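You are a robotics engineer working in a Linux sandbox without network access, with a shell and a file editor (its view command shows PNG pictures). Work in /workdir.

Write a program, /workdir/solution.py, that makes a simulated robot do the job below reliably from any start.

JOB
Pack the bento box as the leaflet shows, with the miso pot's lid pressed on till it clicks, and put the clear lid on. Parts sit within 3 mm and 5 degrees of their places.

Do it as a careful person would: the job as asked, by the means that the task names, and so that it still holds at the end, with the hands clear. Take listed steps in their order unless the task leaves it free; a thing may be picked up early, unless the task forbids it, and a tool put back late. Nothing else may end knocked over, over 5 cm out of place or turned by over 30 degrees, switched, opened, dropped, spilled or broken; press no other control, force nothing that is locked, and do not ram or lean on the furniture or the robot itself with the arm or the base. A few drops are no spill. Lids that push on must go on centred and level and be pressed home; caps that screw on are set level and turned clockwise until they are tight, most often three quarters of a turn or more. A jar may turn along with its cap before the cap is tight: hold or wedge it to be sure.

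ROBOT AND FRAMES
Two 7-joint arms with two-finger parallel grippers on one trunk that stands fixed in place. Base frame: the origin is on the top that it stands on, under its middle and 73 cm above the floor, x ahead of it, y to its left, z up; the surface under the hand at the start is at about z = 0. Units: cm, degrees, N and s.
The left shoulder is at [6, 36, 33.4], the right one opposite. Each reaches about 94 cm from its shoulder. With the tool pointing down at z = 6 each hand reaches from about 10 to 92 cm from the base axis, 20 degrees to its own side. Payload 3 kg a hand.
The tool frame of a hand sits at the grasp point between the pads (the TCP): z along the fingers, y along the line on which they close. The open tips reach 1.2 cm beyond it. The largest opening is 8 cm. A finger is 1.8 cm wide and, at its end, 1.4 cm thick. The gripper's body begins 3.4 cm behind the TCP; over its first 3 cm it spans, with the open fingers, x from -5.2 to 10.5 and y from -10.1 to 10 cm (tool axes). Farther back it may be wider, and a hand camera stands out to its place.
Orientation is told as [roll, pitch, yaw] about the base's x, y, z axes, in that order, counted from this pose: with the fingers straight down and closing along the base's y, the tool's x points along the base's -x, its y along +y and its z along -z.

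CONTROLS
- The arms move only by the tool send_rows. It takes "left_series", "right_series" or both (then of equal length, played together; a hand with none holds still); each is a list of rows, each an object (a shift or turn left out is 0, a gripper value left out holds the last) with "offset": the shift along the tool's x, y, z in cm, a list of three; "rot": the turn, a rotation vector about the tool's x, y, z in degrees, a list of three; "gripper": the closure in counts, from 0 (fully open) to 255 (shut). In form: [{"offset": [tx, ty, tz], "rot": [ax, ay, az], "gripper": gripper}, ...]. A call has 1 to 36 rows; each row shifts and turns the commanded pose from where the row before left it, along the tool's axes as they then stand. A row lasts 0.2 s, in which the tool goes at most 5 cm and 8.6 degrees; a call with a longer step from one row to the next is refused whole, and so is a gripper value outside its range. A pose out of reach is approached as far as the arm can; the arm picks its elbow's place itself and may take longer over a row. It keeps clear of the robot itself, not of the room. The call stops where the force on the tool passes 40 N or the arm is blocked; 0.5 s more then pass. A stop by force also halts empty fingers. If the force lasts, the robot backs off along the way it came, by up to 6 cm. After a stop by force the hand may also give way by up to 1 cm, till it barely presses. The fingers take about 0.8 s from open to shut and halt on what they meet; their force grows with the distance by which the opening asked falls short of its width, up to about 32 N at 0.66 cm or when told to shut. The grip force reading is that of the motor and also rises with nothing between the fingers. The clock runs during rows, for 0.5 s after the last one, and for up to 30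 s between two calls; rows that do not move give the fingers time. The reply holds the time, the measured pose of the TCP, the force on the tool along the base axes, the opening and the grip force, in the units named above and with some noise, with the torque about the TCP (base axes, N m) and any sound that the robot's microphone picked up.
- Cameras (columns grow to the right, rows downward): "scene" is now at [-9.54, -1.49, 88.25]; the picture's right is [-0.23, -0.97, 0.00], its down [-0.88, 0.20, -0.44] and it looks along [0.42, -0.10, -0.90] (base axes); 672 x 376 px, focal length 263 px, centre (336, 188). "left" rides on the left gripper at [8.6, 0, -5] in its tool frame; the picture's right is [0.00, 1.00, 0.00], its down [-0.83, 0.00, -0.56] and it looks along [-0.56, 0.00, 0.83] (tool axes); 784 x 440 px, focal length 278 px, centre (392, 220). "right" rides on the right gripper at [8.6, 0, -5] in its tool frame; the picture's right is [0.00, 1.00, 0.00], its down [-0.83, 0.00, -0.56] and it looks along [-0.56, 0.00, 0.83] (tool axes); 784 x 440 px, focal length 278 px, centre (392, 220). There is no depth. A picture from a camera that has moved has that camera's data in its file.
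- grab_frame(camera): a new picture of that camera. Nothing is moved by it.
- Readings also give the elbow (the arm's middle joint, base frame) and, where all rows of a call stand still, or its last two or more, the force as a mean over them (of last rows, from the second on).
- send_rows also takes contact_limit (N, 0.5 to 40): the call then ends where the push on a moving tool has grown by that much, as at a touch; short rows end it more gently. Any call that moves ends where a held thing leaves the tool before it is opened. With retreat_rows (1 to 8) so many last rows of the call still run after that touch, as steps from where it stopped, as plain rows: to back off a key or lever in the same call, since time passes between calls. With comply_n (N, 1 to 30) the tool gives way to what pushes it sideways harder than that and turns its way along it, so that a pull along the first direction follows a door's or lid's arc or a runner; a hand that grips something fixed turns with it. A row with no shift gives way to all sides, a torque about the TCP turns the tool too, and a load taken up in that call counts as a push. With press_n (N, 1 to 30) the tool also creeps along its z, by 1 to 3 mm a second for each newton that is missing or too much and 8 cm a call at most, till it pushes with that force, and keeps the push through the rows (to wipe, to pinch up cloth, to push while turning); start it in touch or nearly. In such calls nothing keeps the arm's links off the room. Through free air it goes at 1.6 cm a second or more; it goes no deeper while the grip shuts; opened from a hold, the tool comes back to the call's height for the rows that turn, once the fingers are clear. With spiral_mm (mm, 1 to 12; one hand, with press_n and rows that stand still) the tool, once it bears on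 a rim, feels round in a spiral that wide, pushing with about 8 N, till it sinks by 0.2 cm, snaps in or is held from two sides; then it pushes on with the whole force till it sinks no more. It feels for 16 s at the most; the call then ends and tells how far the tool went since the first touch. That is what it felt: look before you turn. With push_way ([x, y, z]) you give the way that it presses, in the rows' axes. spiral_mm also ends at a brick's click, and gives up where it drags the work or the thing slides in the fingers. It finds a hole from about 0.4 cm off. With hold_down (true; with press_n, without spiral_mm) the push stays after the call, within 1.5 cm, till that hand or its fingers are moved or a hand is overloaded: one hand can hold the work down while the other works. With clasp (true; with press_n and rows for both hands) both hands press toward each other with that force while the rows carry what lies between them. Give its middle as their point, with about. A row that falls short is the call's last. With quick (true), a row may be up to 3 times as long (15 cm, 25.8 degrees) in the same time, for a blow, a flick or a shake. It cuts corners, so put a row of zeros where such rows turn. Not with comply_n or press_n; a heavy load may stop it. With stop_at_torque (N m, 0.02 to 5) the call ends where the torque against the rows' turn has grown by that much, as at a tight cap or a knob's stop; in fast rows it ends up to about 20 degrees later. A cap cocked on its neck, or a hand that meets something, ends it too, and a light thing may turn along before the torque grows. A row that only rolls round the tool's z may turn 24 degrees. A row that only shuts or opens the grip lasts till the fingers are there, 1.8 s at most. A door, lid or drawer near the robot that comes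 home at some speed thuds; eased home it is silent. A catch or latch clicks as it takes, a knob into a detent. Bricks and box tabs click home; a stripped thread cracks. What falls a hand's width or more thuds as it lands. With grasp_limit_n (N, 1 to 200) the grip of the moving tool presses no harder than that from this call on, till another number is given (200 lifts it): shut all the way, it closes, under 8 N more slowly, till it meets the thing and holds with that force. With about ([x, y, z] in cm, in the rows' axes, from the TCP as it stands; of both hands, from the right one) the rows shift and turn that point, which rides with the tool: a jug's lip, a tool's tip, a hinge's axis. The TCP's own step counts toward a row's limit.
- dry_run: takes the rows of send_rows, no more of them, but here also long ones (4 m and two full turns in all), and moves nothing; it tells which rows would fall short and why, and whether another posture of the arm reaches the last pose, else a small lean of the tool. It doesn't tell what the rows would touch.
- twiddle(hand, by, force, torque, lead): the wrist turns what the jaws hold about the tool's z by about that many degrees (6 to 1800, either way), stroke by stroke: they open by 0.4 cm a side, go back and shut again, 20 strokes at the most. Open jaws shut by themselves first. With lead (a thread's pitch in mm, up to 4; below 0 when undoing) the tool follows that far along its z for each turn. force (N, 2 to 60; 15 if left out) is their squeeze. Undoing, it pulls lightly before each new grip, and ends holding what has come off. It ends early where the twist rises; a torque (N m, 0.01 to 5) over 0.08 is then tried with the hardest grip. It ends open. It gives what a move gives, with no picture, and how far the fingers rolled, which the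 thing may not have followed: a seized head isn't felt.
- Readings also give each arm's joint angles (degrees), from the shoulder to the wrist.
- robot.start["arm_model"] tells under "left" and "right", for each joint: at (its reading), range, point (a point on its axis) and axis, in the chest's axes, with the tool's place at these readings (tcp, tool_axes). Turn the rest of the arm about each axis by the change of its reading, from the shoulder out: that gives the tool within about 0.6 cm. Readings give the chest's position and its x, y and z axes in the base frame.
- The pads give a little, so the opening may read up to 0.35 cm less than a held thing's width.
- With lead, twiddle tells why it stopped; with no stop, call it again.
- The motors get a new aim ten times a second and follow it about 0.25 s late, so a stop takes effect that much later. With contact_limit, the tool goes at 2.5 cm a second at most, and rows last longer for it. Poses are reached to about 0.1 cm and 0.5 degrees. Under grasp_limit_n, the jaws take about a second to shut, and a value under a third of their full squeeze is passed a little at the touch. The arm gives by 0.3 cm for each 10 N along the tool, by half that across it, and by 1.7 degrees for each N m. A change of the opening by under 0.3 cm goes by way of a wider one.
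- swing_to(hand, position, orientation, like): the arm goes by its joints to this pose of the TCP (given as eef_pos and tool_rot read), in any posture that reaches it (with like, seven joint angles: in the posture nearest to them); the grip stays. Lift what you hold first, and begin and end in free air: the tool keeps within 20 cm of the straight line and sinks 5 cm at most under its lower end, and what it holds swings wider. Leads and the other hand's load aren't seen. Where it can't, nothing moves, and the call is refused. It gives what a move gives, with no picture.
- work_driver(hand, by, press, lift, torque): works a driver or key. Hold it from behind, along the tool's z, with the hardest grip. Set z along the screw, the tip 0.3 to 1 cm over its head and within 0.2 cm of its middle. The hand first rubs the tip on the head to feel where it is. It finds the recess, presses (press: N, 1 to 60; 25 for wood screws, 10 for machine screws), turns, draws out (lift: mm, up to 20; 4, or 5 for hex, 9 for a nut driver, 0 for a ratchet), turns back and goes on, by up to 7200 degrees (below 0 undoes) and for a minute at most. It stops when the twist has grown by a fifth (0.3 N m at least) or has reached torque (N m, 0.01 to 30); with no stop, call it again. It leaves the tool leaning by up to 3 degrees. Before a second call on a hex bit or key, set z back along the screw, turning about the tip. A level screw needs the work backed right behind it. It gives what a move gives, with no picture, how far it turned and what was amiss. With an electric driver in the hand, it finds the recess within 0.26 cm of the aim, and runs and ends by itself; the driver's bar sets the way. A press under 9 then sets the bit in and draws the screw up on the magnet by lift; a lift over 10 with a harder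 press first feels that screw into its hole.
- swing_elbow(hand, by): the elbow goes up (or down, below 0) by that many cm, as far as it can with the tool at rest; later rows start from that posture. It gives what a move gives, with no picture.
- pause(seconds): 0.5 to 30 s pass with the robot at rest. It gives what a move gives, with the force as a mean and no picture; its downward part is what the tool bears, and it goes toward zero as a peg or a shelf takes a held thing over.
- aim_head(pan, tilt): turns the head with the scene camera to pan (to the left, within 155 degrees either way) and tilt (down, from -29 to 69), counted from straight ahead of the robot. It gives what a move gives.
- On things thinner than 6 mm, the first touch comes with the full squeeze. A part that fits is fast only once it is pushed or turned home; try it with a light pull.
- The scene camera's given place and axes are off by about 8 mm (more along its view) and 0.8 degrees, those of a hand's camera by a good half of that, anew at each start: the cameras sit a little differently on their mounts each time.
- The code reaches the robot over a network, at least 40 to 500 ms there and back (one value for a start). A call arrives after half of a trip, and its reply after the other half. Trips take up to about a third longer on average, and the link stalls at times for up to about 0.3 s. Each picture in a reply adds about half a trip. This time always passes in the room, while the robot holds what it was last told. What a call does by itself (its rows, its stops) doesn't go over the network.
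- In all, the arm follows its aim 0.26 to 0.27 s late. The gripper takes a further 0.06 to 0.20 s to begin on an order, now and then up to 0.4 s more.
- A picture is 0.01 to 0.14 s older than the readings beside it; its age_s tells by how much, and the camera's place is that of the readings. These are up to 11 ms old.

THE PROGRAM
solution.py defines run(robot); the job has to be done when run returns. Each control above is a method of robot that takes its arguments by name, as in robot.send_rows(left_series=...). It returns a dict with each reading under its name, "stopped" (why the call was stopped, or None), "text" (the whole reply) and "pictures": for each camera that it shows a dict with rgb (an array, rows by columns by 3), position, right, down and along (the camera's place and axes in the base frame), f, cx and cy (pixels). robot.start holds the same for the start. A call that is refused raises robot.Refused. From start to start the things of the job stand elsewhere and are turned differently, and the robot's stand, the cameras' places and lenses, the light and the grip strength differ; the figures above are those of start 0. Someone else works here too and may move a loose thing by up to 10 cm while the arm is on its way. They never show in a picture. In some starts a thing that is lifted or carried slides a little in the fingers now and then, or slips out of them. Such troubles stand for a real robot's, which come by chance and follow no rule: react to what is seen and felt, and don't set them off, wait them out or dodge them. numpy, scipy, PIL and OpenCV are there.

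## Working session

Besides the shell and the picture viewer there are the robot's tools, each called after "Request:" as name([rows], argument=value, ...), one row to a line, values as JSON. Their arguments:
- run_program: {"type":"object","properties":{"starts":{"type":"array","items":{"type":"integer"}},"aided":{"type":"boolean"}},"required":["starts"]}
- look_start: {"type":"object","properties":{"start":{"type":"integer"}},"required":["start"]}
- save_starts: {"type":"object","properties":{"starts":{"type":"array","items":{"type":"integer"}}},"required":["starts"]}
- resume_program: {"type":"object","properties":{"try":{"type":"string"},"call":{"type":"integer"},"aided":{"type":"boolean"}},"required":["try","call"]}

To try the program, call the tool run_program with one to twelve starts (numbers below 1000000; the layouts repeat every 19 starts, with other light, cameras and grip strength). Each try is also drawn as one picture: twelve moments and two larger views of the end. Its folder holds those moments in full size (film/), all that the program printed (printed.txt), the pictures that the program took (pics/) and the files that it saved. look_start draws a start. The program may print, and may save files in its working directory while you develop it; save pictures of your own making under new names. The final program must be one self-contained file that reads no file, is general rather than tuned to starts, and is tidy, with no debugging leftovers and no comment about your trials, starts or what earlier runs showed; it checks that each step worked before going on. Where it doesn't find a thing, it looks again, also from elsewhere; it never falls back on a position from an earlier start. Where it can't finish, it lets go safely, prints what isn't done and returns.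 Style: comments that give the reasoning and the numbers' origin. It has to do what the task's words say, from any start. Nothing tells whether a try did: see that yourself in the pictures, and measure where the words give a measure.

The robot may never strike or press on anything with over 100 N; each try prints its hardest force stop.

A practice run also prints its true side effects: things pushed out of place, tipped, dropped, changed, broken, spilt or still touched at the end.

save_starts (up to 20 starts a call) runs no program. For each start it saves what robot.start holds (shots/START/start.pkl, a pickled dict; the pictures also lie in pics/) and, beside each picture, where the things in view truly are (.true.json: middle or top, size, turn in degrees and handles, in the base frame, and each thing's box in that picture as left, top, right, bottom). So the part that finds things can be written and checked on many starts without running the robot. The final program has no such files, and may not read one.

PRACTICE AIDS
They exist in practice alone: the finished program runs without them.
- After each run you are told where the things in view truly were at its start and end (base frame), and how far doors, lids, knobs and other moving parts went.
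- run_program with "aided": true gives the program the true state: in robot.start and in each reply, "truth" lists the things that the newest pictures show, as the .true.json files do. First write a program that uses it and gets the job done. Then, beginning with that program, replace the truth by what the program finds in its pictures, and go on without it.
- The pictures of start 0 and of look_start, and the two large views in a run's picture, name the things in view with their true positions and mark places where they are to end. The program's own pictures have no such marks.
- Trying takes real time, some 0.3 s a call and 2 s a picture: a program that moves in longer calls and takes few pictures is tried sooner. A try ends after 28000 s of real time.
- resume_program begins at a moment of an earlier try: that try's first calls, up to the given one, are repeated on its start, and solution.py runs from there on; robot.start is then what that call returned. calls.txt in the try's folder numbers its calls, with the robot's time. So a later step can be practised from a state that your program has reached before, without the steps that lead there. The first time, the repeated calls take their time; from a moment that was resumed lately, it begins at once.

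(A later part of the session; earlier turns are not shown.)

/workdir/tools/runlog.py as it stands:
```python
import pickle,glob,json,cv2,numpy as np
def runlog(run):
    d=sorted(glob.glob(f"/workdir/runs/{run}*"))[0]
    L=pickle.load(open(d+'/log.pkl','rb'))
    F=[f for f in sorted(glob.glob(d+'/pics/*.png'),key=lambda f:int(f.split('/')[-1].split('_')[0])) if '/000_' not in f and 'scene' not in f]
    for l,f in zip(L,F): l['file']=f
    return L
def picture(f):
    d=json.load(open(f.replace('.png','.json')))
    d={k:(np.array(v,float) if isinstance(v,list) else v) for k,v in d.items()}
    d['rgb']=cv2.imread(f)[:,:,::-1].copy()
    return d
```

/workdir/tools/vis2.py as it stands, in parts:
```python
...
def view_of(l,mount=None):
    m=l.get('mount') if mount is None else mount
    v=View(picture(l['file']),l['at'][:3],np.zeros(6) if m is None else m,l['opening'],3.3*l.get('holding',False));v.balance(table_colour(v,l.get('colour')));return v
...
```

```bash
cd /workdir; sed -n 481,930p src/30_job.py
```

```text
        arm, part = self.arm, thing.part
        tool = self.sight(thing, grip)
        if tool is None:
            return None
        if abs(arm.opening - grip.opening) > 0.12:
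            arm.open_to(grip.opening)
        # In the box the fingers first have to pass between wall and divider.
        boxed = covers(BOX, self.box, thing.pose)
        above = raised(tool, RIM + TIP + 0.2 if boxed else tool[2] + part.bite + 0.5)
        if (arm.feel_to(above) and arm.trim(above, 0.05 if boxed else 0.12)
                and (arm.feel_to(tool) or arm.at[2] < tool[2] + 0.2 or arm.feel_to(tool))):
            arm.trim(tool, 0.15, 0.05 if part is MEATBALL else 0.12)
            arm.shut(part.force)
            note('   shut', arm.at - tool, arm.opening)  # DEV
            # The pads give, so the opening reads up to 0.35 less than the width.
            arm.holding = max(grip.width - 0.5, 0.15) < arm.opening < grip.width + 0.25
        if not arm.holding:
            note('   MISSED', arm.at - tool, arm.opening, DEV.mark(self, 'missed'))  # DEV
            arm.open_to(grip.opening)
            arm.rise()
            self.find(thing)
            return None
        # The fingers have centred and squared it; along them it is where it was seen.
        held, level = relative(arm.at[:4], thing.pose), arm.at[2]
        held[1] = 0
        if part.period == 180:
            held[3] -= wrap(held[3], 90)
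        if part is CLEAR_LID:
            self.draw_out(thing)
        self.origin = grip._replace(tool=raised(arm.at, level))
        thing.pose = compose(self.origin.tool[:4], held)
        return held

    def draw_out(self, thing):
        """An arm's base bulges to 10 cm from its axis, and would catch the edge of what lies under it."""
        arm, edge = self.arm, wall_points(thing.part, thing.pose)[:, :2]
        away = min((point - shoulder[:2] for point in edge for shoulder in SHOULDERS.values()), key=np.linalg.norm)
        if np.linalg.norm(away) < 10.7:
            shift = heading(bearing(away)) * 10.7 - away
            arm.move(raised(arm.aim, arm.aim[2] + 0.3), arm.aim + np.r_[shift, 0.3, 0, 0, 0], step=0.4)

    def hangs_level(self, held):
        """Whether the clear lid is seen to hang level. Sets its height and turn in `held` to those seen."""
        tool = self.arm.at[:4]
        pose, agreement = fit(self.look(), CLEAR_LID, compose(tool, held), (0, 1, 2, 3), 0.5, strict=False)
        note('   hangs', relative(tool, pose) - held, agreement, DEV.slide(self.arm, CLEAR_LID, held))  # DEV
        if agreement > 0.3:
            held[2:] = relative(tool, pose)[2:]
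        return agreement > 0.3

    def lift(self, height):
        """Raises the load gently and straight up, so that it doesn't swing in the light grip."""
        arm = self.arm
        return arm.move(raised(arm.aim, height), step=0.5) and arm.holding

    def carry(self, part, held, place, put):
        """Carries the load over its place in the box, wherever that is by then.

        Gives the tool's pose that sets it down, or None if it did not get there.
        """
        arm = self.arm
        height = RIM + (4.0 if part is CLEAR_LID else 1.3) - held[2]
        if not self.lift(height) or part is CLEAR_LID and not self.hangs_level(held):
            return None
        for fresh in (False, True):
            tool = tool_to_put(compose(self.box, place), held, put)
            if not (arm.travel(raised(tool, height), height, step=1.5) and arm.holding):
                return None
            if part is CLEAR_LID:
                # The box can't be measured through it.
                return tool_to_put(compose(self.box, place), held, put) if self.hangs_level(held) else None
            if fresh or self.box_still(self.look()):
                note('   carried', arm.opening, None if fresh else DEV.slide(arm, part, held))  # DEV
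                return tool
            self.locate_box()

    def bring(self, thing, place):
        """One attempt to bring a thing to its place in the box. Tells whether it was put there."""
        part = thing.part
        grip, put, direct = self.plan(thing, compose(self.box, place))
        note('BRING', part.name, thing.pose, grip.arm.side, grip.tool, '%.2f' % grip.opening, 'put', put, direct, self.arm.joints[2])  # DEV
        # The plan has settled which way round the thing goes in.
        end = compose(put[:4], relative(grip.tool[:4], thing.pose))
        place = np.append(place[:3], end[3] - self.box[3])
        held = self.take(thing, grip)
        if held is None:
            return False
        arm, done = self.arm, False
        # It stays level if the hand keeps the pitch at which it really gripped.
        put[4] = arm.at[4]
        if direct:
            for _ in range(1 if part is CLEAR_LID else 2):
                tool = self.carry(part, held, place, put)
                done = tool is not None and self.put_in(part, tool)
                if done or tool is None or not arm.holding:
                    break
                note('   BLOCKED', arm.at - tool, DEV.mark(self, 'blocked'))  # DEV
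                arm.move(raised(arm.aim, tool[2] - place[2] + RIM + 1.5), step=2.0)
                if part is not CLEAR_LID:
                    self.locate_box()
        else:
            tool = tool_to_put(end, held, put)
            if (self.lift(TRAVEL) and arm.travel(raised(tool, TRAVEL), step=1.5)
                    and self.set_down(tool, 0)):
                thing.pose = end
                return False
        if done:
            thing.pose = compose(self.box, place)
        elif arm.holding:
            self.put_back()
            self.locate_box()
        else:
            note('   LOST', arm.at, arm.opening, DEV.mark(self, 'lost'))  # DEV
            thing.pose[:2], thing.fallen = arm.at[:2], True
            arm.rise()
            self.find(thing)
        return done

    def put_in(self, part, tool):
        """Lowers the load into its place and lets go. Keeps hold of it if it is blocked."""
        if part in DIVIDERS:
            return self.slot_in(part, tool)
        if part is POT_LID and not self.capped:
            return self.cap(tool)
        if part is CLEAR_LID:
            return self.cover(tool)
        if part in BALLS:
            # The tips have to stay clear of the cup's rim, or they would drag it as they open.
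            return self.set_down(tool, max(CUP_RIM + TIP + 0.07 - tool[2], 0), level=0.05)
        return self.set_down(tool, part.drop)

    def release(self, by=None):
        """Opens no wider than there is room for in the box, and lifts the hand clear."""
        arm = self.arm
        arm.open_to(arm.opening + (by or (0.38 if arm.opening > 4 else 0.8)))
        arm.rise()

    def set_down(self, tool, drop, level=0.12):
        arm = self.arm
        low, near = raised(tool, tool[2] + drop), raised(tool, tool[2] + drop + 0.4)
        if arm.feel_to(near) and arm.trim(near, 0.1) and arm.feel_to(low, step=0.25):
            arm.trim(low, 0.06, level)
        note('   down', arm.at - tool)  # DEV
        # A thing that has slid down in the fingers lands early; what
        # else it could come down on is at least 2 cm higher.
        if not arm.holding or arm.at[2] > near[2] + 0.4:
            return False
        self.release()
        return True

    def put_back(self):
        """Sets the load down where it was taken from."""
        arm, tool = self.arm, self.origin.tool
        note('   PUT BACK')  # DEV
        arm.travel(raised(tool, TRAVEL + 1), step=3.0)
        arm.feel_to(raised(tool, tool[2] + 3))
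        arm.trim(raised(tool, tool[2] + 3))
        arm.feel_to(tool)
        self.release()

    def press(self, spot, top, force):
        """Presses on a top with the shut finger tips. Gives how much too high they found it."""
        arm = self.arm
        # A leaning hand touches with the lower edge of its tips, which are 1.8 wide.
        tip = tool_axes(*arm.aim[3:]) @ [-0.9 * np.clip(arm.aim[4] / 10, -1, 1), 0, TIP]
        tool = np.r_[np.append(spot[:2], top) - tip, arm.aim[3:]]
        arm.move(raised(tool, arm.aim[2]), opening=0)
        arm.shut(200)
        arm.feel_to(raised(tool, tool[2] - 0.6), 3, 0.3)
        arm.feel_to(raised(tool, tool[2] - 1.6), force, 0.2)
        excess = arm.at[2] - tool[2]
        note('   pressed', excess)  # DEV
        arm.rise()
        return excess

    def slot_in(self, part, tool):
        """A divider has only 1 mm of play at each end, so it goes in one end first.

        That end is dipped below the rim and slid against the wall, which nudges the light
        box along; the other end then has all the play. The gap between the ribs is felt for.
        """
        arm = self.arm
        along, across = (np.append(heading(tool[3] + turn), 0) for turn in (0, 90))
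        corner = np.append(self.box[:2], FLOOR) + part.size[0] / 2 * along

        def pose(slide, height, tilt=0.0, aside=0.0):
            tilted = swung(tool, corner, tilt * across)
            tilted[:3] += slide * along + aside * across + [0, 0, height - FLOOR]
            return tilted

        def reach(goal):
            # A push of over 3 N on an end would turn the divider in the fingers.
            free = arm.feel_to(goal, 2.2, 0.3) or arm.feel_to(goal, 2.2, 0.3)
            note('   slot', free, (arm.at - goal)[:3] @ np.array([along, across, [0, 0, 1]]).T, '%.2f' % (arm.at - goal)[3])  # DEV
            return arm.holding and abs(arm.at[2] - goal[2]) < 0.25
        above, dipped = pose(-0.27, RIM + 0.9, 4), RIM - 0.4
        if not (reach(above) and arm.trim(above, 0.05) and reach(pose(-0.27, dipped, 4))
                and reach(pose(0.22, dipped, 4)) and reach(pose(0.22, dipped))):
            return False
        # The short one is held right above the long one, which the finger tips must not reach.
        lowest = FLOOR if part is LONG_DIVIDER else FLOOR + part.bite + 0.15
        for aside in (0, 0.1, -0.1, 0.2, -0.2):
            note('   aside', aside)  # DEV
            if aside:
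                reach(pose(0.14, dipped + 0.1, 0, aside))
                arm.trim(pose(0.14, dipped + 0.1, 0, aside), 0.05)
            if reach(pose(0.14, lowest + 0.7, 0, aside)):
                arm.feel_to(pose(0.14, lowest, 0, aside), 2.2, 0.3)
                self.release()
                if self.press(arm.at, FLOOR + part.size[2], 6) > 0.3:
                    raise Trouble(f'the {part.name} has jammed')
                return True
        return False

    def cap(self, tool):
        """Presses the pot's lid on, and keeps hold of it till it has clicked.

        It drops over the neck within 1 mm, and under 12 N mostly draws the light pot in from 3 mm.
        """
        arm, pot = self.arm, self.seat(POT_LID)
        clicks, height = arm.clicks, arm.aim[2]
        for radius, turn in ((0, 0), *product((0.15, 0.3), (0, 180, 90, 270))):
            # The pot shows just below the lid; a try that failed may have moved it.
            seen, agreement = fit(self.look(load=1.5), POT, pot.pose, (0, 1))
            note('   pot', seen - pot.pose, agreement, DEV.error(POT, seen))  # DEV
            if agreement > 0.6:
                tool[:2] += seen[:2] - pot.pose[:2]
                pot.pose = seen
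            above = tool + np.r_[radius * heading(tool[3] + turn), 1.3, 0, 0, 0]
            if not (arm.feel_to(above) and arm.trim(above, 0.05) and arm.holding):
                return False
            arm.feel_to(raised(above, tool[2] - 0.3), 2, 0.15)
            note('   lid touch', radius, turn, arm.at - tool, arm.clicks)  # DEV
            arm.feel_to(raised(above, tool[2] - 1.0), 12 + 20 * radius, 0.15)
            if arm.clicks > clicks:
                self.capped = True
                self.release()
                return True
            arm.move(raised(arm.aim, height), step=1.0)
        return False

    def cover(self, tool):
        """The clear lid has about 1 mm of play each way, so it goes on one corner first.

        That corner is hooked over the box's from outside and drawn in, which squares the
        light box in it; the other two sides then have all the play as they come down.
        """
        arm = self.arm
        along, across = (np.append(heading(self.box[3] + turn), 0) for turn in (0, 90))
        corner = placed(self.box, [-12.3, 9.3, COVERED])

        def pose(out, height, end=0.0, side=0.0):
            """`end` and `side` are tilts; 2.5 and 3.2 degrees lift the far skirts by 1 cm."""
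            tilted = swung(tool, corner, -end * across - side * along)
            tilted[:3] += out * (across - along) + [0, 0, height - COVERED]
            return tilted
        above = pose(0.45, RIM + 0.6, 2.5, 3.2)
        if not (arm.feel_to(above) and arm.trim(above, 0.08)):
            return False
        # It keeps drawing as it levels out, or the joints' slip of 1 mm would use up the play.
        for stage in ((0.45, RIM - 0.5, 2.5, 3.2), (-0.3, RIM - 0.5, 2.5, 3.2), (-0.42, RIM - 0.5, 2.5),
                      (-0.54, RIM - 0.5), (-0.58, COVERED + 0.2), (-0.5, COVERED - 0.1)):
            free = arm.feel_to(pose(*stage), 5, 0.15)
            note('   cover', stage, free, arm.at - pose(*stage), arm.force)  # DEV
            if not arm.holding or arm.at[2] > pose(*stage)[2] + 0.3:
                return False
        home = arm.at.copy()
        self.release(2.0)
        # With one side still on the rim, the handle would stand 0.5 higher.
        excess = self.press(self.box[:2] + home[:2] - tool[:2], COVERED + CLEAR_LID.size[2], 12)
        if excess > 0.25:
            arm.move(raised(home, arm.aim[2]), opening=self.origin.opening)
            arm.feel_to(raised(home, home[2] + excess))
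            arm.shut(CLEAR_LID.force)
            arm.holding = arm.opening > 0.5
        return abs(excess) <= 0.25

    def reach_in(self, thing, level, opening, turn=0.0):
        """Brings the finger tips to just above `level` over a thing in the box.

        They close across the box, turned by `turn`. Gives the pose that
        has them at that level, or None if they did not get there.
        """
        def pose(arm):
            yaw = arm.yaw_for(thing.pose, self.box[3] + 90 + 90 * arm.sign) + turn
            return np.r_[thing.pose[:2], level + TIP, yaw, 0, 0]
        self.use(min(self.arms.values(),
                     key=lambda arm: (arm.ease(raised(pose(arm), TRAVEL)) < 0, arm is not self.arm)))
        self.corrections += 1
        arm, tool = self.arm, pose(self.arm)
        near = raised(tool, tool[2] + 0.45)
        if arm.travel(raised(tool, TRAVEL), opening=opening) and arm.feel_to(near) and arm.trim(near, 0.08):
            return tool
        return None

    def nudge(self, thing, place):
        """Sets right a thing that is a little off: the finger tips press on its top and slide it.

        There is hardly room to grip it again, and the pads hold better than the lacquer does.
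        """
        part, goal = thing.part, compose(self.box, place)
        turn = wrap(goal[3] - thing.pose[3], part.period) if part.period else 0.0
        note('   NUDGE', part.name, relative(self.box, goal)[:2] - relative(self.box, thing.pose)[:2], '%.1f' % turn)  # DEV
        # A cup is pressed on both sides of its rim.
        tool = self.reach_in(thing, place[2] + part.size[2], 3.9 if part in CUPS else 0, -turn / 2)
        if tool is not None and not self.arm.feel_to(raised(tool, tool[2] - 0.45), 2, 0.15):
            self.arm.drag(np.r_[goal[:2] - thing.pose[:2], 0, turn, 0, 0], 3)
            thing.pose = np.r_[goal[:3], thing.pose[3] + turn]
        else:  # DEV
            note('   NO NUDGE', self.arm.at)  # DEV
        self.arm.rise()

    def shift_ball(self, thing, place):
        """A ball only rocks when its top is dragged, so it is pinched just above its cup's rim.

        That is above its middle, where more than 3 N would squeeze it out of the fingers.
        """
        goal = compose(self.box, place)
        note('   PINCH', thing.part.name, relative(self.box, goal)[:2] - relative(self.box, thing.pose)[:2])  # DEV
        tool, arm = self.reach_in(thing, CUP_RIM + 0.07, 3.9), self.arm
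        if tool is not None:
            arm.feel_to(tool, 2, 0.15)
            arm.trim(tool, 0.12, 0.05)
            arm.shut(2.5)
            # The fingers have centred it; along them it is where it was seen.
            along = heading(arm.at[3])
            first = arm.opening  # DEV
            end = np.r_[goal[:2] - along * ((thing.pose[:2] - arm.at[:2]) @ along), arm.at[2] + 0.1, arm.at[3:]]
            arm.feel_to(end, step=0.1)
            arm.trim(end)
            note('   pinched', first, arm.opening, arm.at - end)  # DEV
            arm.open_to(3.9)
            thing.pose = goal
        arm.rise()

    def offset(self, thing, place):
        """How far (cm, degrees) a thing is known to be from a place in the box."""
        offset, period = relative(self.box, thing.pose) - place, thing.part.period
        return np.hypot(*offset[:2]), abs(wrap(offset[3], period)) if period else 0.0

    def within_nudge(self, thing, place):
        part = thing.part
        if part in (*DIVIDERS, CLEAR_LID, POT) or part is POT_LID and not self.capped:
            return False
        shift, turn = self.offset(thing, place)
        return shift < 1.5 and abs(thing.pose[2] - place[2]) < 0.3 and (turn < 30 or part is SUSHI)

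    def on_seat(self, part, place):
        """A part's place, shifted to where its seat really is."""
        return np.r_[relative(self.box, self.seat(part).pose)[:2], place[2:]]

    def settle(self, thing, place, demand=0.6):
        """Nudges a thing till it is seen within the share `demand` of 3 mm and 5 degrees of its place."""
        part = thing.part
        # Ribs hold the dividers and the rim holds the clear lid; touch has shown them to be home.
        if part in DIVIDERS or part is CLEAR_LID:
            self.locate_box() if part in DIVIDERS else self.look_down_on(self.box, 28, CAMERA_DOWN)  # DEV
            note('RESULT', part.name, 'true', DEV.result(part, thing.pose, place, self.box))  # DEV
            return True
        # A ball has to be at its place and in the middle of its cup, so it goes between the two.
        marks = [place]
        if part in BALLS:
            marks, demand = [place, self.on_seat(part, place)], max(demand, 0.72)
        # The pictures are good to 0.5 mm and a nudge to 1 mm; the demand eases with each try.
        for share in np.linspace(demand, 0.9, 8):
            if not self.inspect(thing):
                self.find(thing)
                return False
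            shift, turn = max(self.offset(thing, mark) for mark in marks)
            note('RESULT', part.name, (relative(self.box, thing.pose) - place)[:2], '%.2f %.1f' % (shift, turn), 'true', DEV.result(part, thing.pose, place, self.box))  # DEV
            # The fingers keep off the open pot: it is set right by its lid.
            if max(shift / 0.3, turn / 5) < share or part is POT and shift < 0.7:
                return True
            if not self.within_nudge(thing, place):
                return False
            (self.shift_ball if part in BALLS else self.nudge)(thing, np.mean(marks, axis=0))
        return False

    def pack_one(self, part, place):
        for attempt in range(8):
            self.arm.lift_elbow()
            thing = min((thing for thing in self.things if thing.part is part and thing.place is None),
                        key=lambda thing: apart(thing.pose, compose(self.box, place)))
            aim = place
            if part in BALLS:
                aim = (self.on_seat(part, place) + place) / 2
            elif part is POT_LID and not self.capped:
                if attempt:
                    self.inspect(self.seat(part))
                aim = self.on_seat(part, place)
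            if (self.within_nudge(thing, place) or self.bring(thing, aim)) and self.settle(thing, place):
                thing.place = place
                return
        raise Trouble(f'the {part.name} could not be packed')

    def review(self):
        """Before the lid goes on, the food is looked over till none has had to be touched."""
        for demand in (0.68, 0.76, 0.84):
            note('REVIEW')  # DEV
            before = self.corrections
            food = [thing for thing in self.things
                    if thing.place is not None and thing.part not in (*DIVIDERS, POT)]
            # A cup is measured before its ball, which has to be in its middle.
            for thing in sorted(food, key=lambda thing: thing.part in BALLS):
                place = thing.place
                if not self.settle(thing, place, demand):
                    thing.place = None
                    self.corrections += 1
                    self.pack_one(thing.part, place)
            if self.corrections == before:
                break
        self.locate_box()

    def pack(self):
        self.use(self.arms['right'])
        self.find_box()
        self.calibrate()
        self.survey()
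        for part, place in LEAFLET:
            if part is CLEAR_LID:
                self.review()
            self.pack_one(part, np.array(place, float))

    def withdraw(self):
        if self.arm.holding:
            self.put_back()
        self.arm.park()


def run(robot):
    robot = DEV.wrap(robot)  # DEV
    packer = Packer(robot)
    try:
        packer.pack()
    except (Trouble, robot.Refused) as trouble:
        steps = [part.name for part, _ in LEAFLET]
        for thing in packer.things:
            if thing.place is not None:
                steps.remove(thing.part.name)
        print(f'Stopped: {trouble}. Not done: {", ".join(steps)}.')
    packer.withdraw()
```

```bash
cd /workdir; cat tools/vis2.py; cat tools/sum.sh; cat tools/brief.sh; cat runs/033_start24/notes.txt | cut -c1-200; cat runs/033_start24/printed.txt
```

```text
exec(open('/workdir/tools/vis.py').read())
def view_of(l,mount=None):
    m=l.get('mount') if mount is None else mount
    v=View(picture(l['file']),l['at'][:3],np.zeros(6) if m is None else m,l['opening'],3.3*l.get('holding',False));v.balance(table_colour(v,l.get('colour')));return v
def truth_of(l,name): return [tpose(t) for t in l['truth'] if t['name']==name]
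#!/bin/bash
# one-screen summary of a batch: events and worst true errors at the review
for d in /workdir/runs/$1_start*; do echo "== $(basename $d) $(cat $d/printed.txt 2>/dev/null | head -3)"
python3 - $d <<'P'
import sys,re,numpy as np
N=open(sys.argv[1]+'/notes.txt').read().split('\n');part='';ev=[];rev=False;res=[]
for n in N:
    if n.startswith('BRING'): part=n[6:].split(' [')[0];side=re.search(r'(left|right)',n)[1][0];ev.append((part,side,[]))
    if n.startswith('REVIEW'): rev=True;res=[];ev.append(('REVIEW','',[]))
    for k in ('LOST','MISSED','BLOCKED','PUT BACK','NO NUDGE','NUDGE','PINCH','FIND','lid touch','aside 0.','aside -','   no ','passed its limit','RIGHTING'):
        if k in n and ev: ev[-1][2].append(k.strip());break
    m=re.match(r'RESULT (.+?) (\[.*)?true \[(.*?)\] tilt (\d+)',n)
    if m and rev: v=[float(x) for x in m[3].split()];res.append((m[1],round(float(np.hypot(*v[:2])),2),abs(v[3]),int(m[4])))
print('  ','; '.join('%s(%s) %s'%(p,s,','.join(e)) for p,s,e in ev if e and e!=['lid touch']))
if res: print('   worst',sorted(res,key=lambda r:-r[1])[:3],'turn',max(r[2] for r in res),'tilt',max(r[3] for r in res))
P
done
#!/bin/bash
for r in "$@"; do echo "== $r"; grep -E "RESULT|REVIEW|MISSED|BLOCKED|LOST|calibrated|PUT BACK|NUDGE|FIND|heard" $r/notes.txt | cut -c1-170; done
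   [pic 0 call 5 t 7 find_box]
   [pic 1 call 7 t 10 calibrate]
   [pic 2 call 9 t 13 calibrate]
   [pic 3 call 11 t 15 calibrate]
   [pic 4 call 13 t 19 calibrate]
   [pic 5 call 15 t 23 calibrate]
calibrated right [-0.11 -0.22  0.17 -0.42  0.26 -0.24] [ 26.1   -3.79   0.   -97.84] 0.88
   [pic 6 call 17 t 26 locate_box]
   box [ 0.   -0.01  0.   -0.02] 0.99 err [ 0.   -0.    0.    0.14]
   [pic 7 call 19 t 33 survey]
   [pic 8 call 21 t 36 survey]
   [pic 9 call 23 t 40 survey]
found bento lid [ 26.47 -35.04   0.   -77.66] 0.78 err [-0.03  0.06  0.    0.34]
found pot lid [ 46.27 -19.13   0.   -90.  ] 0.9998092
found green side cup [ 43.91   8.41   0.   -90.  ] 1.0 err [0.01 0.01 0.   0.  ]
found orange side cup [ 41.89  -1.27   0.   -90.  ] 0.9257579 err [-0.01 -0.07  0.    0.  ]
found omelette slice [ 26.72  19.01   0.8  -83.09] 1.0 err [-0.08  0.01  0.   -0.09]
found omelette slice [ 25.88  25.63   0.8  -74.65] 0.69128543 err [-0.12  0.13  0.    8.35]
found sushi roll [ 19.51  18.13   0.8  -83.36] 1.00 err [ 0.01  0.03  0.   -0.36]
found sushi roll [ 18.73  24.58   0.8  -81.09] 1.00 err [ 0.03 -0.02  0.    1.91]
found rice roll [ 34.87  20.06   0.8  -83.26] 1 err [-0.03  0.06  0.   -0.26]
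found rice roll [ 34.12  26.49   0.8  -82.65] 1 err [ 0.02 -0.01  0.    0.35]
found rice roll [ 33.33  32.91   0.8  -83.1 ] 0.91 err [-0.07  0.01  0.   -0.1 ]
found miso pot [ 43.27  -7.04   0.   -90.  ] 1.00 err [-0.03  0.06  0.    0.  ]
found long divider [ 48.19 -38.29   1.   -80.84] 0.7896127 err [-3.11 -3.49  0.    0.16]
found short divider [ 50.79 -31.82   1.   -80.78] 0.62857324 err [3.09 3.58 0.   0.22]
found cherry tomato [ 17.95  31.22   0.8  -90.  ] 0.95553523 err [ 0.05 -0.08  0.    0.  ]
found meatball [ 25.19  32.14   0.8  -90.  ] 0.9779411 err [-0.01  0.04  0.    0.  ]
BRING long divider [ 48.19 -38.29   1.   -80.84] right [ 48.19 -38.29   4.3   99.16   0.     0.  ] 1.80 put [26.1  -3.8   3.8  82.14  0.    0.  ] True 25.40
   [pic 10 call 26 t 59 sight]
   see long divider [ 48.18 -38.29   1.   -80.85] 0.52 err [-3.12 -3.49  0.    0.15]
   [pic 11 call 28 t 63 locate_box]
   box [-0.01  0.04  0.   -0.  ] 0.97 err [-0.01  0.04  0.    0.14]
   [pic 12 call 30 t 67 find]
   FIND long divider [ 47.87 -36.48   1.   -80.87] 0.30734658 err [-3.43 -1.68  0.    0.13]
   [pic 13 call 32 t 72 survey]
   [pic 14 call 34 t 75 survey]
   [pic 15 call 36 t 79 survey]
found bento lid [ 26.46 -35.09   0.   -77.65] 0.81 err [-0.04  0.01  0.    0.35]
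found pot lid [ 46.26 -19.18   0.   -90.  ] 0.99947745
found green side cup [ 43.92   8.44   0.   -90.  ] 1.0 err [0.02 0.04 0.   0.  ]
found orange side cup [ 41.89  -1.19   0.   -90.  ] 0.9567789 err [-0.01  0.01  0.    0.  ]
found omelette slice [ 26.74  19.1    0.8  -83.26] 1.0 err [-0.06  0.1   0.   -0.26]
found omelette slice [ 25.92  25.74   0.8  -73.4 ] 0.6590232 err [-0.08  0.24  0.    9.6 ]
found sushi roll [ 18.75  24.68   0.8  -83.09] 1.00 err [ 0.05  0.08  0.   -0.09]
found sushi roll [ 19.54  18.17   0.8  -82.  ] 0.96 err [0.04 0.07 0.   1.  ]
found rice roll [ 34.9   20.06   0.8  -82.97] 1 err [-0.    0.06  0.    0.03]
found rice roll [ 34.14  26.57   0.8  -83.07] 1 err [ 0.04  0.07  0.   -0.07]
found rice roll [ 33.37  33.     0.8  -83.95] 0.85 err [-0.03  0.1   0.   -0.95]
found miso pot [ 43.31  -7.04   0.   -90.  ] 0.9984834 err [0.01 0.06 0.   0.  ]
found long divider [ 48.34 -39.31   1.   -80.83] 0.76858467 err [-2.96 -4.51  0.    0.17]
found short divider [ 50.64 -30.87   1.   -80.94] 0.65673447 err [2.94 4.53 0.   0.06]
found cherry tomato [ 17.98  31.32   0.8  -90.  ] 0.94089365 err [0.08 0.02 0.   0.  ]
found meatball [ 25.21  32.24   0.8  -90.  ] 0.9905056 err [0.01 0.14 0.   0.  ]
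BRING long divider [ 48.34 -39.31   1.   -80.83] right [ 48.34 -39.31   4.3   99.17   0.     0.  ] 1.80 put [26.09 -3.76  3.8  82.14  0.    0.  ] True 24.80
   [pic 16 call 39 t 97 sight]
   see long divider [ 48.32 -39.32   1.   -80.88] 0.45 err [-2.98 -4.52  0.    0.12]
   [pic 17 call 41 t 102 locate_box]
   box [ 0.02 -0.02  0.   -0.  ] 0.95 err [0.01 0.02 0.   0.14]
   [pic 18 call 43 t 106 find]
   FIND long divider [ 47.72 -35.41   1.   -80.85] 0.37526947 err [-3.58 -0.61  0.    0.15]
   [pic 19 call 45 t 111 survey]
   [pic 20 call 47 t 114 survey]
   [pic 21 call 49 t 118 survey]
found bento lid [ 26.46 -35.06   0.   -77.66] 0.82 err [-0.04  0.04  0.    0.34]
found pot lid [ 46.25 -19.15   0.   -90.  ] 0.99947906
found green side cup [ 43.93   8.39   0.   -90.  ] 0.9719665 err [ 0.03 -0.01  0.    0.  ]
found orange side cup [ 41.9  -1.2   0.  -90. ] 0.98419565 err [ 0. -0.  0.  0.]
found omelette slice [ 26.75  19.1    0.8  -83.  ] 1.0 err [-0.05  0.1   0.   -0.  ]
found omelette slice [ 25.95  25.61   0.8  -84.94] 0.7142857 err [-0.05  0.11  0.   -1.94]
found sushi roll [ 18.76  24.67   0.8  -83.63] 1.00 err [ 0.06  0.07  0.   -0.63]
found sushi roll [ 19.54  18.23   0.8  -84.07] 0.96 err [ 0.04  0.13  0.   -1.07]
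found rice roll [ 34.9   20.03   0.8  -83.04] 1 err [ 0.    0.03  0.   -0.04]
found rice roll [ 34.15  26.58   0.8  -82.12] 1 err [0.05 0.08 0.   0.88]
found rice roll [ 33.38  33.02   0.8  -83.42] 0.91 err [-0.02  0.12  0.   -0.42]
found miso pot [ 43.29  -7.07   0.   -90.  ] 0.9937129 err [-0.01  0.03  0.    0.  ]
found long divider [ 48.17 -38.33   1.   -80.86] 0.8188775 err [-3.13 -3.53  0.    0.14]
found short divider [ 50.8  -31.91   1.   -80.82] 0.63391566 err [3.1  3.49 0.   0.18]
found cherry tomato [ 17.98  31.32   0.8  -90.  ] 0.9413904 err [0.08 0.02 0.   0.  ]
found meatball [ 25.21  32.24   0.8  -90.  ] 0.97991866 err [0.01 0.14 0.   0.  ]
BRING long divider [ 48.17 -38.33   1.   -80.86] right [ 48.17 -38.33   4.3   99.14   0.     0.  ] 1.80 put [26.11 -3.78  3.8  82.14  0.    0.  ] True 24.50
   [pic 22 call 52 t 137 sight]
   see long divider [ 48.19 -38.36   1.   -80.92] 0.52 err [-3.11 -3.56  0.    0.08]
   [pic 23 call 54 t 141 locate_box]
   box [-0.02  0.03  0.    0.01] 0.95 err [-0.02  0.05  0.    0.15]
   [pic 24 call 56 t 145 find]
   FIND long divider [ 47.18 -32.41   1.   -80.83] 0.4451327 err [-4.12  2.39  0.    0.17]
BRING long divider [ 47.18 -32.41   1.   -80.83] right [ 47.18 -32.41   4.3   99.17   0.     0.  ] 1.80 put [26.08 -3.75  3.8  82.15  0.    0.  ] True 5.10
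   [pic 25 call 59 t 150 sight]
   see long divider [ 47.21 -32.3    1.   -80.85] 0.53 err [-4.09  2.5   0.    0.15]
   [pic 26 call 61 t 154 locate_box]
   box [-0.01 -0.01  0.   -0.04] 0.99 err [-0.03  0.04  0.    0.11]
   [pic 27 call 63 t 158 find]
   FIND long divider [ 48.14 -38.24   1.   -80.9 ] 0.7530929 err [-3.16 -3.44  0.    0.1 ]
BRING long divider [ 48.14 -38.24   1.   -80.9 ] right [ 48.14 -38.24   4.3   99.1    0.     0.  ] 1.80 put [26.07 -3.76  3.8  82.11  0.    0.  ] True 9.50
   [pic 28 call 66 t 163 sight]
   see long divider [ 48.2  -38.35   1.   -80.85] 0.54 err [-3.1  -3.55  0.    0.15]
   [pic 29 call 68 t 167 locate_box]
   box [ 0.05 -0.    0.    0.03] 0.98 err [0.02 0.04 0.   0.14]
   [pic 30 call 70 t 171 find]
   FIND long divider [ 47.18 -32.37   1.   -80.79] 0.4420667 err [-4.12  2.43  0.    0.21]
BRING long divider [ 47.18 -32.37   1.   -80.79] right [ 47.18 -32.37   4.3   99.21   0.     0.  ] 1.80 put [26.12 -3.76  3.8  82.14  0.    0.  ] True 5.20
   [pic 31 call 73 t 176 sight]
   see long divider [ 47.22 -32.28   1.   -80.84] 0.52 err [-4.08  2.52  0.    0.16]
   [pic 32 call 75 t 180 locate_box]
   box [-0.08 -0.    0.   -0.02] 0.98 err [-0.05  0.04  0.    0.12]
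   [pic 33 call 77 t 184 find]
   FIND long divider [ 48.17 -38.28   1.   -80.88] 0.8076109 err [-3.13 -3.48  0.    0.12]
BRING long divider [ 48.17 -38.28   1.   -80.88] right [ 48.17 -38.28   4.3   99.12   0.     0.  ] 1.80 put [26.05 -3.76  3.8  82.12  0.    0.  ] True 9.40
   [pic 34 call 80 t 189 sight]
   see long divider [ 48.19 -38.29   1.   -80.88] 0.52 err [-3.11 -3.49  0.    0.12]
   [pic 35 call 82 t 193 locate_box]
   box [0.02 0.02 0.   0.03] 0.99 err [-0.03  0.06  0.    0.15]
   [pic 36 call 84 t 197 find]
   FIND long divider [ 47.53 -34.39   1.   -80.82] 0.38917723 err [-3.77  0.41  0.    0.18]
   [pic 37 call 86 t 202 survey]
   [pic 38 call 88 t 205 survey]
   [pic 39 call 90 t 209 survey]
found bento lid [ 26.42 -35.07   0.   -77.61] 0.95 err [-0.08  0.03  0.    0.39]
found pot lid [ 46.25 -19.13   0.   -90.  ] 0.99968
found green side cup [ 43.89   8.46   0.   -90.  ] 0.96391994 err [-0.01  0.06  0.    0.  ]
found orange side cup [ 41.89  -1.19   0.   -90.  ] 0.9428294 err [-0.01  0.01  0.    0.  ]
found omelette slice [ 26.73  19.07   0.8  -82.98] 0.9999994 err [-0.07  0.07  0.    0.02]
found omelette slice [ 25.9   25.68   0.8  -74.37] 0.6842567 err [-0.1   0.18  0.    8.63]
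found sushi roll [ 19.53  18.2    0.8  -81.72] 0.96 err [0.03 0.1  0.   1.28]
found sushi roll [ 18.76  24.64   0.8  -82.53] 0.96 err [0.06 0.04 0.   0.47]
found rice roll [ 34.91  20.08   0.8  -83.52] 1 err [ 0.01  0.08  0.   -0.52]
found rice roll [ 34.13  26.56   0.8  -82.93] 1 err [0.03 0.06 0.   0.07]
found rice roll [ 33.35  32.96   0.8  -83.35] 1 err [-0.05  0.06  0.   -0.35]
found miso pot [ 43.29  -7.04   0.   -90.  ] 1.00 err [-0.01  0.06  0.    0.  ]
found long divider [ 48.19 -38.3    1.   -80.82] 0.8106417 err [-3.11 -3.5   0.    0.18]
found short divider [ 50.78 -31.82   1.   -80.75] 0.6584465 err [3.08 3.58 0.   0.25]
found cherry tomato [ 17.97  31.27   0.8  -90.  ] 0.94497037 err [ 0.07 -0.03  0.    0.  ]
found meatball [ 25.2   32.19   0.8  -90.  ] 0.9862395 err [-0.    0.09  0.    0.  ]
BRING long divider [ 48.19 -38.3    1.   -80.82] right [ 48.19 -38.3    4.3   99.18   0.     0.  ] 1.80 put [26.07 -3.74  3.8  82.15  0.    0.  ] True 24.10
   [pic 40 call 93 t 225 sight]
   see long divider [ 48.19 -38.35   1.   -80.9 ] 0.53 err [-3.11 -3.55  0.    0.1 ]
   [pic 41 call 95 t 229 locate_box]
   box [ 0.01 -0.01  0.    0.01] 0.96 err [-0.02  0.05  0.    0.16]
   [pic 42 call 97 t 233 find]
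   FIND long divider [ 47.19 -32.42   1.   -80.82] 0.4344285 err [-4.11  2.38  0.    0.18]
Stopped: the long divider could not be packed. Not done: long divider, short divider, rice roll, rice roll, rice roll, omelette slice, omelette slice, orange side cup, green side cup, meatball, cherry tomato, sushi roll, sushi roll, miso pot, pot lid, bento lid.
```

```bash
cd /workdir; cat tools/vis.py; cat > /tmp/a.py <<'E'
exec(open('/workdir/tools/vis2.py').read())
L=runlog('033_start24')
for t in L[10]['truth']: print(t['name'],t['centre'],t['yaw'],t['foot_top_z'])
ims=[]
for k in (8,10):
    l=L[k];v=view_of(l);print(l['file'],l['at'])
    ims.append(np.clip(v.rgb*200,0,255).astype(np.uint8))
from PIL import Image
Image.fromarray(np.vstack(ims)).resize((784*3//2,880*3//2)).save('/workdir/view/a.png')
E
python3 /tmp/a.py
```

```text
import sys,time;sys.path.insert(0,'/workdir/tools')
for f in ('00_head','10_arm','20_vision'): exec(open(f'/workdir/src/{f}.py').read())
from runlog import *;from mont import mont
np.set_printoptions(suppress=True,precision=2,linewidth=200)
PARTS={p.name:p for p in LOOKS}
def tpose(t):
    p=PARTS[t['name']];y=t['yaw']
    if p.period==180: y=-90+wrap(y+90,180)
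    return np.array([*t['centre'][:2],t['foot_top_z'][0],y],float)
def load(run,verbose=False):
    L=runlog(run);tab={};M={}
    for l in L:
        v=View(picture(l['file']),np.zeros(6),l['opening']);tab[l['side']]=table_colour(v,tab.get(l['side']));v.balance(tab[l['side']]);l['view']=v
    for side in tab:
        C=[l for l in L if l['side']==side and l['tag']=='calib'][:5]
        box=[tpose(t) for t in C[0]['truth'] if t['name']=='bento box'][0]
        t0=time.time();m,b,q=calibrate([l['view'] for l in C],box)
        if verbose: print(run,side,'mount',m,'box err',b-box,'q %.2f'%q,'t %.1f'%(time.time()-t0),tab[side])
        for l in L:
            if l['side']==side: l['view'].remount(m);l['box']=b
    return L
def show(v,items,crop=None,scale=1):
    im=np.clip(v.rgb*200*(0.6+0.4*v.clear[...,None]),0,255).astype(np.uint8)[:,:,::-1]
    im=cv2.resize(im,None,fx=scale,fy=scale,interpolation=cv2.INTER_CUBIC)
    for part,pose in items:
        for paint,body in LOOKS[part].bodies:
            P,_=outline(v,pose,body)
            for u in (v.project(placed(pose,P))+.5)*scale-.5: cv2.circle(im,tuple(np.round(u).astype(int)),0,(0,255,255),-1)
        e=find_edges(v,pose,LOOKS[part].bodies,0.15)
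        for u in (e.pixels+.5)*scale-.5: cv2.circle(im,tuple(np.round(u).astype(int)),0,(255,0,255),-1)
    if crop is not None:
        u=((v.project(crop[0][:3]+[0,0,1.3])+.5)*scale).astype(int);h=crop[1]
        im=cv2.copyMakeBorder(im,h,h,h,h,0)[u[1]:u[1]+2*h,u[0]:u[0]+2*h]
    return im[::-1,::-1].copy()
RUNS=('012','013_start15','013_start13','013_start17','013_start10')
def joined(first,second):
    A=load(first);B=load(second);out=[]
    for side in ('right',):
        C=[l for l in A if l['side']==side and l['tag']=='calib'];box=[tpose(t) for t in C[0]['truth'] if t['name']=='bento box'][0]
        m,b,q=calibrate([l['view'] for l in C],box)
        for l in A+B:
            if l['side']==side and l['tag']!='early': l['view'].remount(m);l['box']=b;out.append(l)
    return out
bento box [26.1, -3.8, 2.4] -98.0 [0.0, 4.8]
long divider [51.3, -34.8, 2.9] -81.0 [1.0, 4.8]
short divider [47.7, -35.4, 2.9] -81.0 [1.0, 4.8]
rice roll [33.4, 32.9, 2.3] -83.0 [0.8, 3.8]
rice roll [34.1, 26.5, 2.3] -83.0 [0.8, 3.8]
rice roll [34.9, 20.0, 2.3] -83.0 [0.8, 3.8]
omelette slice [26.0, 25.5, 2.0] -83.0 [0.8, 3.2]
omelette slice [26.8, 19.0, 2.0] -83.0 [0.8, 3.2]
sushi roll [18.7, 24.6, 2.1] -83.0 [0.8, 3.4]
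sushi roll [19.5, 18.1, 2.1] -83.0 [0.8, 3.4]
cherry tomato [17.9, 31.3, 2.1] -83.0 [0.8, 3.4]
meatball [25.2, 32.1, 2.2] -83.0 [0.8, 3.6]
green side cup [43.9, 8.4, 1.0] -115.0 [0.0, 2.1]
orange side cup [41.9, -1.2, 1.0] -98.0 [0.0, 2.1]
miso pot [43.3, -7.1, 1.3] -82.0 [0.0, 2.6]
bento lid [26.5, -35.1, 1.7] -78.0 [0.0, 3.3]
/workdir/runs/033_start24/pics/026_right.png [ 44.27 -32.9   25.05   0.3   34.1    0.  ]
/workdir/runs/033_start24/pics/033_right.png [ 51.8  -36.97  17.07   9.    14.2   -0.1 ]
```

View /workdir/view/a.png

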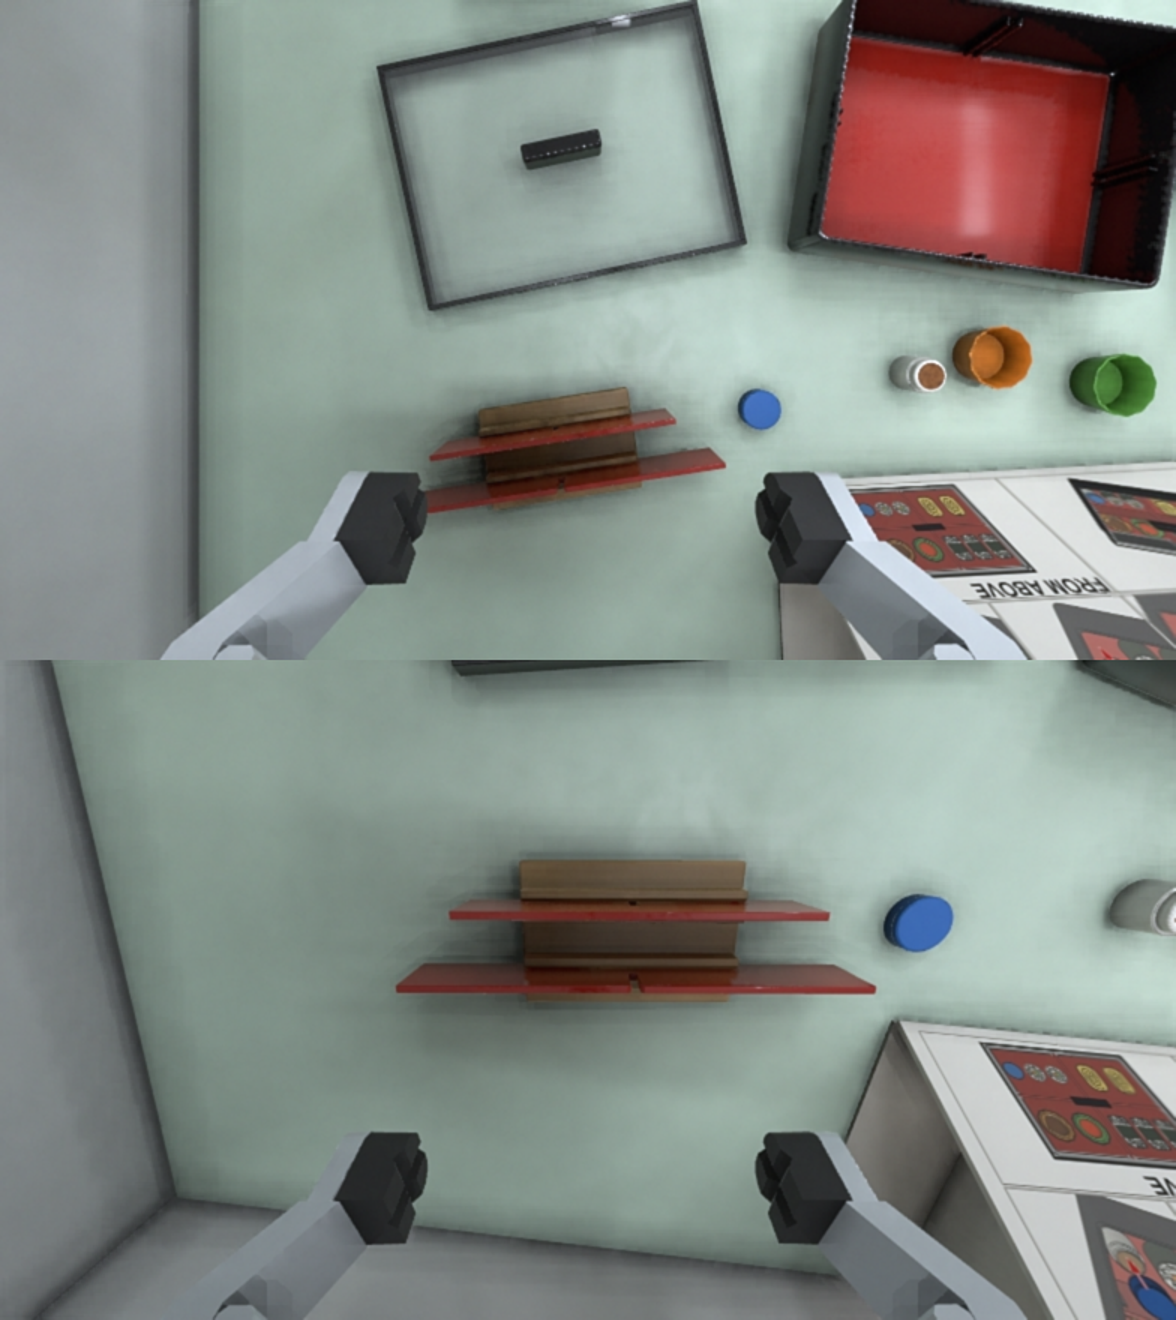

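```bash
cd /workdir; grep -n "" runs/033_start20/notes.txt | sed -n 26,125p | cut -c1-170
```

```text
26:found short divider [ 45.22 -34.8    1.   -86.84] 0.79008055 err [0.02 0.9  0.   0.16]
27:found cherry tomato [ 18.07  29.28   0.8  -90.  ] 0.92271596 err [ 0.17 -0.02  0.    0.  ]
28:found meatball [ 25.34  29.61   0.8  -90.  ] 1 err [0.14 0.01 0.   0.  ]
29:BRING long divider [ 48.86 -35.58   1.   -86.89] right [ 48.86 -35.58   4.3   93.11   0.     0.  ] 1.80 put [28.52 -3.84  3.8  93.62  0.    0.  ] True 22.80
30:   [pic 10 call 26 t 63 sight]
31:   see long divider [ 48.78 -35.57   1.   -86.95] 0.83 err [-0.02 -0.07  0.    0.05]
32:   ends err [-0.02 -0.05  0.    0.05]
33:   [pic 11 call 28 t 68 sight]
34:   hover [-0.1   0.09  0.    0.04] 0.98
35:   shut [-0.07  0.06 -0.01  0.05  0.2   0.  ] 0.37
36:   [pic 12 call 35 t 84 carry]
37:   box still? [-0.02  0.18  0.   -0.3 ] 0.97 err [ 0.02 -0.04  0.   -0.38]
38:   carried 0.37 slide [ 0.04  0.02 -0.11 -0.4 ] tilt 0
39:   slot True [-0.02 -0.16  0.07] 0.18
40:   slot True [-0.08  0.09 -0.  ] -0.12
41:   slot True [ 0.07 -0.   -0.01] -0.12
42:   slot True [-0.11 -0.02  0.05] -0.02
43:   aside 0
44:   slot True [ 0.04  0.18 -0.11] -0.02
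45:   pressed 0.02
46:   [pic 13 call 52 t 112 locate_box]
47:   box [0.06 0.31 0.   0.06] 0.86 err [-0.03 -0.03  0.   -0.32]
48:RESULT long divider true [-0.1   0.01  0.    0.32] tilt 0 top 4.3
49:BRING short divider [ 45.22 -34.8    1.   -86.84] right [ 45.22 -34.8    4.3   93.16   0.     0.  ] 1.80 put [28.57 -3.53  3.8   3.68  0.    0.  ] True 30.00
50:   [pic 14 call 55 t 117 sight]
51:   see short divider [ 45.13 -35.69   1.   -86.98] 0.93 err [-0.07  0.01  0.    0.02]
52:   ends err [-0.07 -0.01  0.    0.02]
53:   [pic 15 call 57 t 122 sight]
54:   hover [ 0.05  0.01  0.   -0.05] 0.97
55:   shut [-0.02 -0.04 -0.1  -0.02  0.    0.  ] 0.38
56:   [pic 16 call 65 t 140 carry]
57:   box still? [-0.05  0.01  0.   -0.14] 0.94 err [-0.03 -0.03  0.   -0.32]
58:   carried 0.38 slide [ 0.02  0.05 -0.08  0.  ] tilt 0
59:   slot True [-0.15  0.04 -0.02] -0.48
60:   slot True [-0.14 -0.13  0.03] 0.02
61:   slot True [0.09 0.09 0.05] 0.02
62:   slot False [0.06 0.01 0.14] 0.02
63:   aside 0
64:   slot False [0.13 0.04 1.4 ] 0.02
65:   aside 0.10
66:   slot True [-0.11 -0.01  0.06] 0.02
67:   slot False [ 0.03 -0.    1.17] 0.02
68:   aside -0.10
69:   slot True [-0.    0.07  0.06] 0.12
70:   slot False [-0.01 -0.06  1.09] -0.18
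71:   aside 0.20
72:   slot True [ 0.03 -0.14 -0.09] 0.22
73:   slot False [-0.07  0.09  1.03] 0.22
74:   aside -0.20
75:   slot True [-0.03 -0.01 -0.04] -0.28
76:   slot False [0.01 0.01 1.33] 0.22
77:   [pic 17 call 96 t 182 blocked]
78:   BLOCKED [ 0.16 -0.18  3.88  0.22  0.    0.2 ]
79:   [pic 18 call 99 t 185 locate_box]
80:   box [0.45 0.18 0.   0.44] 0.97 err [ 0.02 -0.04  0.    0.12]
81:   [pic 19 call 102 t 195 carry]
82:   box still? [0.   0.04 0.   0.04] 0.75 err [ 0.02 -0.04  0.    0.12]
83:   carried 0.38 slide [-0.04 -0.01 -0.78  0.  ] tilt 5
84:   slot True [-0.04  0.01 -0.03] -0.12
85:   slot True [-0.11 -0.11  0.03] -0.12
86:   slot True [ 0.02 -0.01  0.05] -0.02
87:   slot True [ 0.09 -0.01 -0.13] -0.12
88:   aside 0
89:   slot False [ 0.19 -0.06  0.82] -0.12
90:   aside 0.10
91:   slot True [-0.09  0.13  0.14] 0.18
92:   slot False [ 0.04 -0.07  0.64] -0.32
93:   aside -0.10
94:   slot True [-0.16 -0.07  0.01] 0.28
95:   slot False [0.07 0.04 0.46] -0.22
96:   aside 0.20
97:   slot True [ 0.13 -0.06 -0.05] 0.28
98:   slot False [ 0.13 -0.02  1.22] -0.02
99:   aside -0.20
100:   slot True [ 0.03 -0.06  0.06] -0.02
101:   slot False [0.08 0.05 1.36] -0.02
102:   [pic 20 call 135 t 240 blocked]
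103:   BLOCKED [ 0.23 -0.13  3.91 -0.02  0.1  -0.2 ]
104:   [pic 21 call 138 t 244 locate_box]
105:   box [ 0.46  0.09  0.   -0.06] 0.97 err [-0.02  0.05  0.    0.06]
106:   PUT BACK
107:   [pic 22 call 148 t 263 locate_box]
108:   box [-0.01 -0.03  0.    0.08] 0.60 err [-0.03  0.01  0.    0.13]
109:BRING short divider [ 45.11 -35.71   1.   -87.  ] right [ 45.11 -35.71   4.3   93.     0.     0.  ] 1.80 put [29.47 -3.29  3.8   4.13  0.    0.  ] True 0.20
110:   [pic 23 call 151 t 269 sight]
111:   see short divider [ 45.12 -35.98   1.   -86.99] 0.97 err [ 0.02 -0.08  0.    0.01]
112:   ends err [ 0.02 -0.1   0.    0.01]
113:   [pic 24 call 153 t 273 sight]
114:   hover [ 0.05  0.02  0.   -0.01] 0.98
115:   shut [ 0.01 -0.04  0.    0.09  0.2   0.1 ] 0.35
116:   [pic 25 call 160 t 290 carry]
117:   box still? [ 0.01  0.02  0.   -0.06] 0.90 err [-0.03  0.01  0.    0.13]
118:   carried 0.35 slide [ 0.04 -0.01  0.05 -0.2 ] tilt 0
119:   slot True [ 0.02 -0.09 -0.02] -0.33
120:   slot True [0.02 0.   0.03] 0.07
121:   slot True [ 0.01 -0.1   0.07] 0.07
122:   slot True [0.03 0.12 0.08] -0.03
123:   aside 0
124:   slot True [-0.01 -0.23 -0.08] -0.03
125:   pressed 0.04
```

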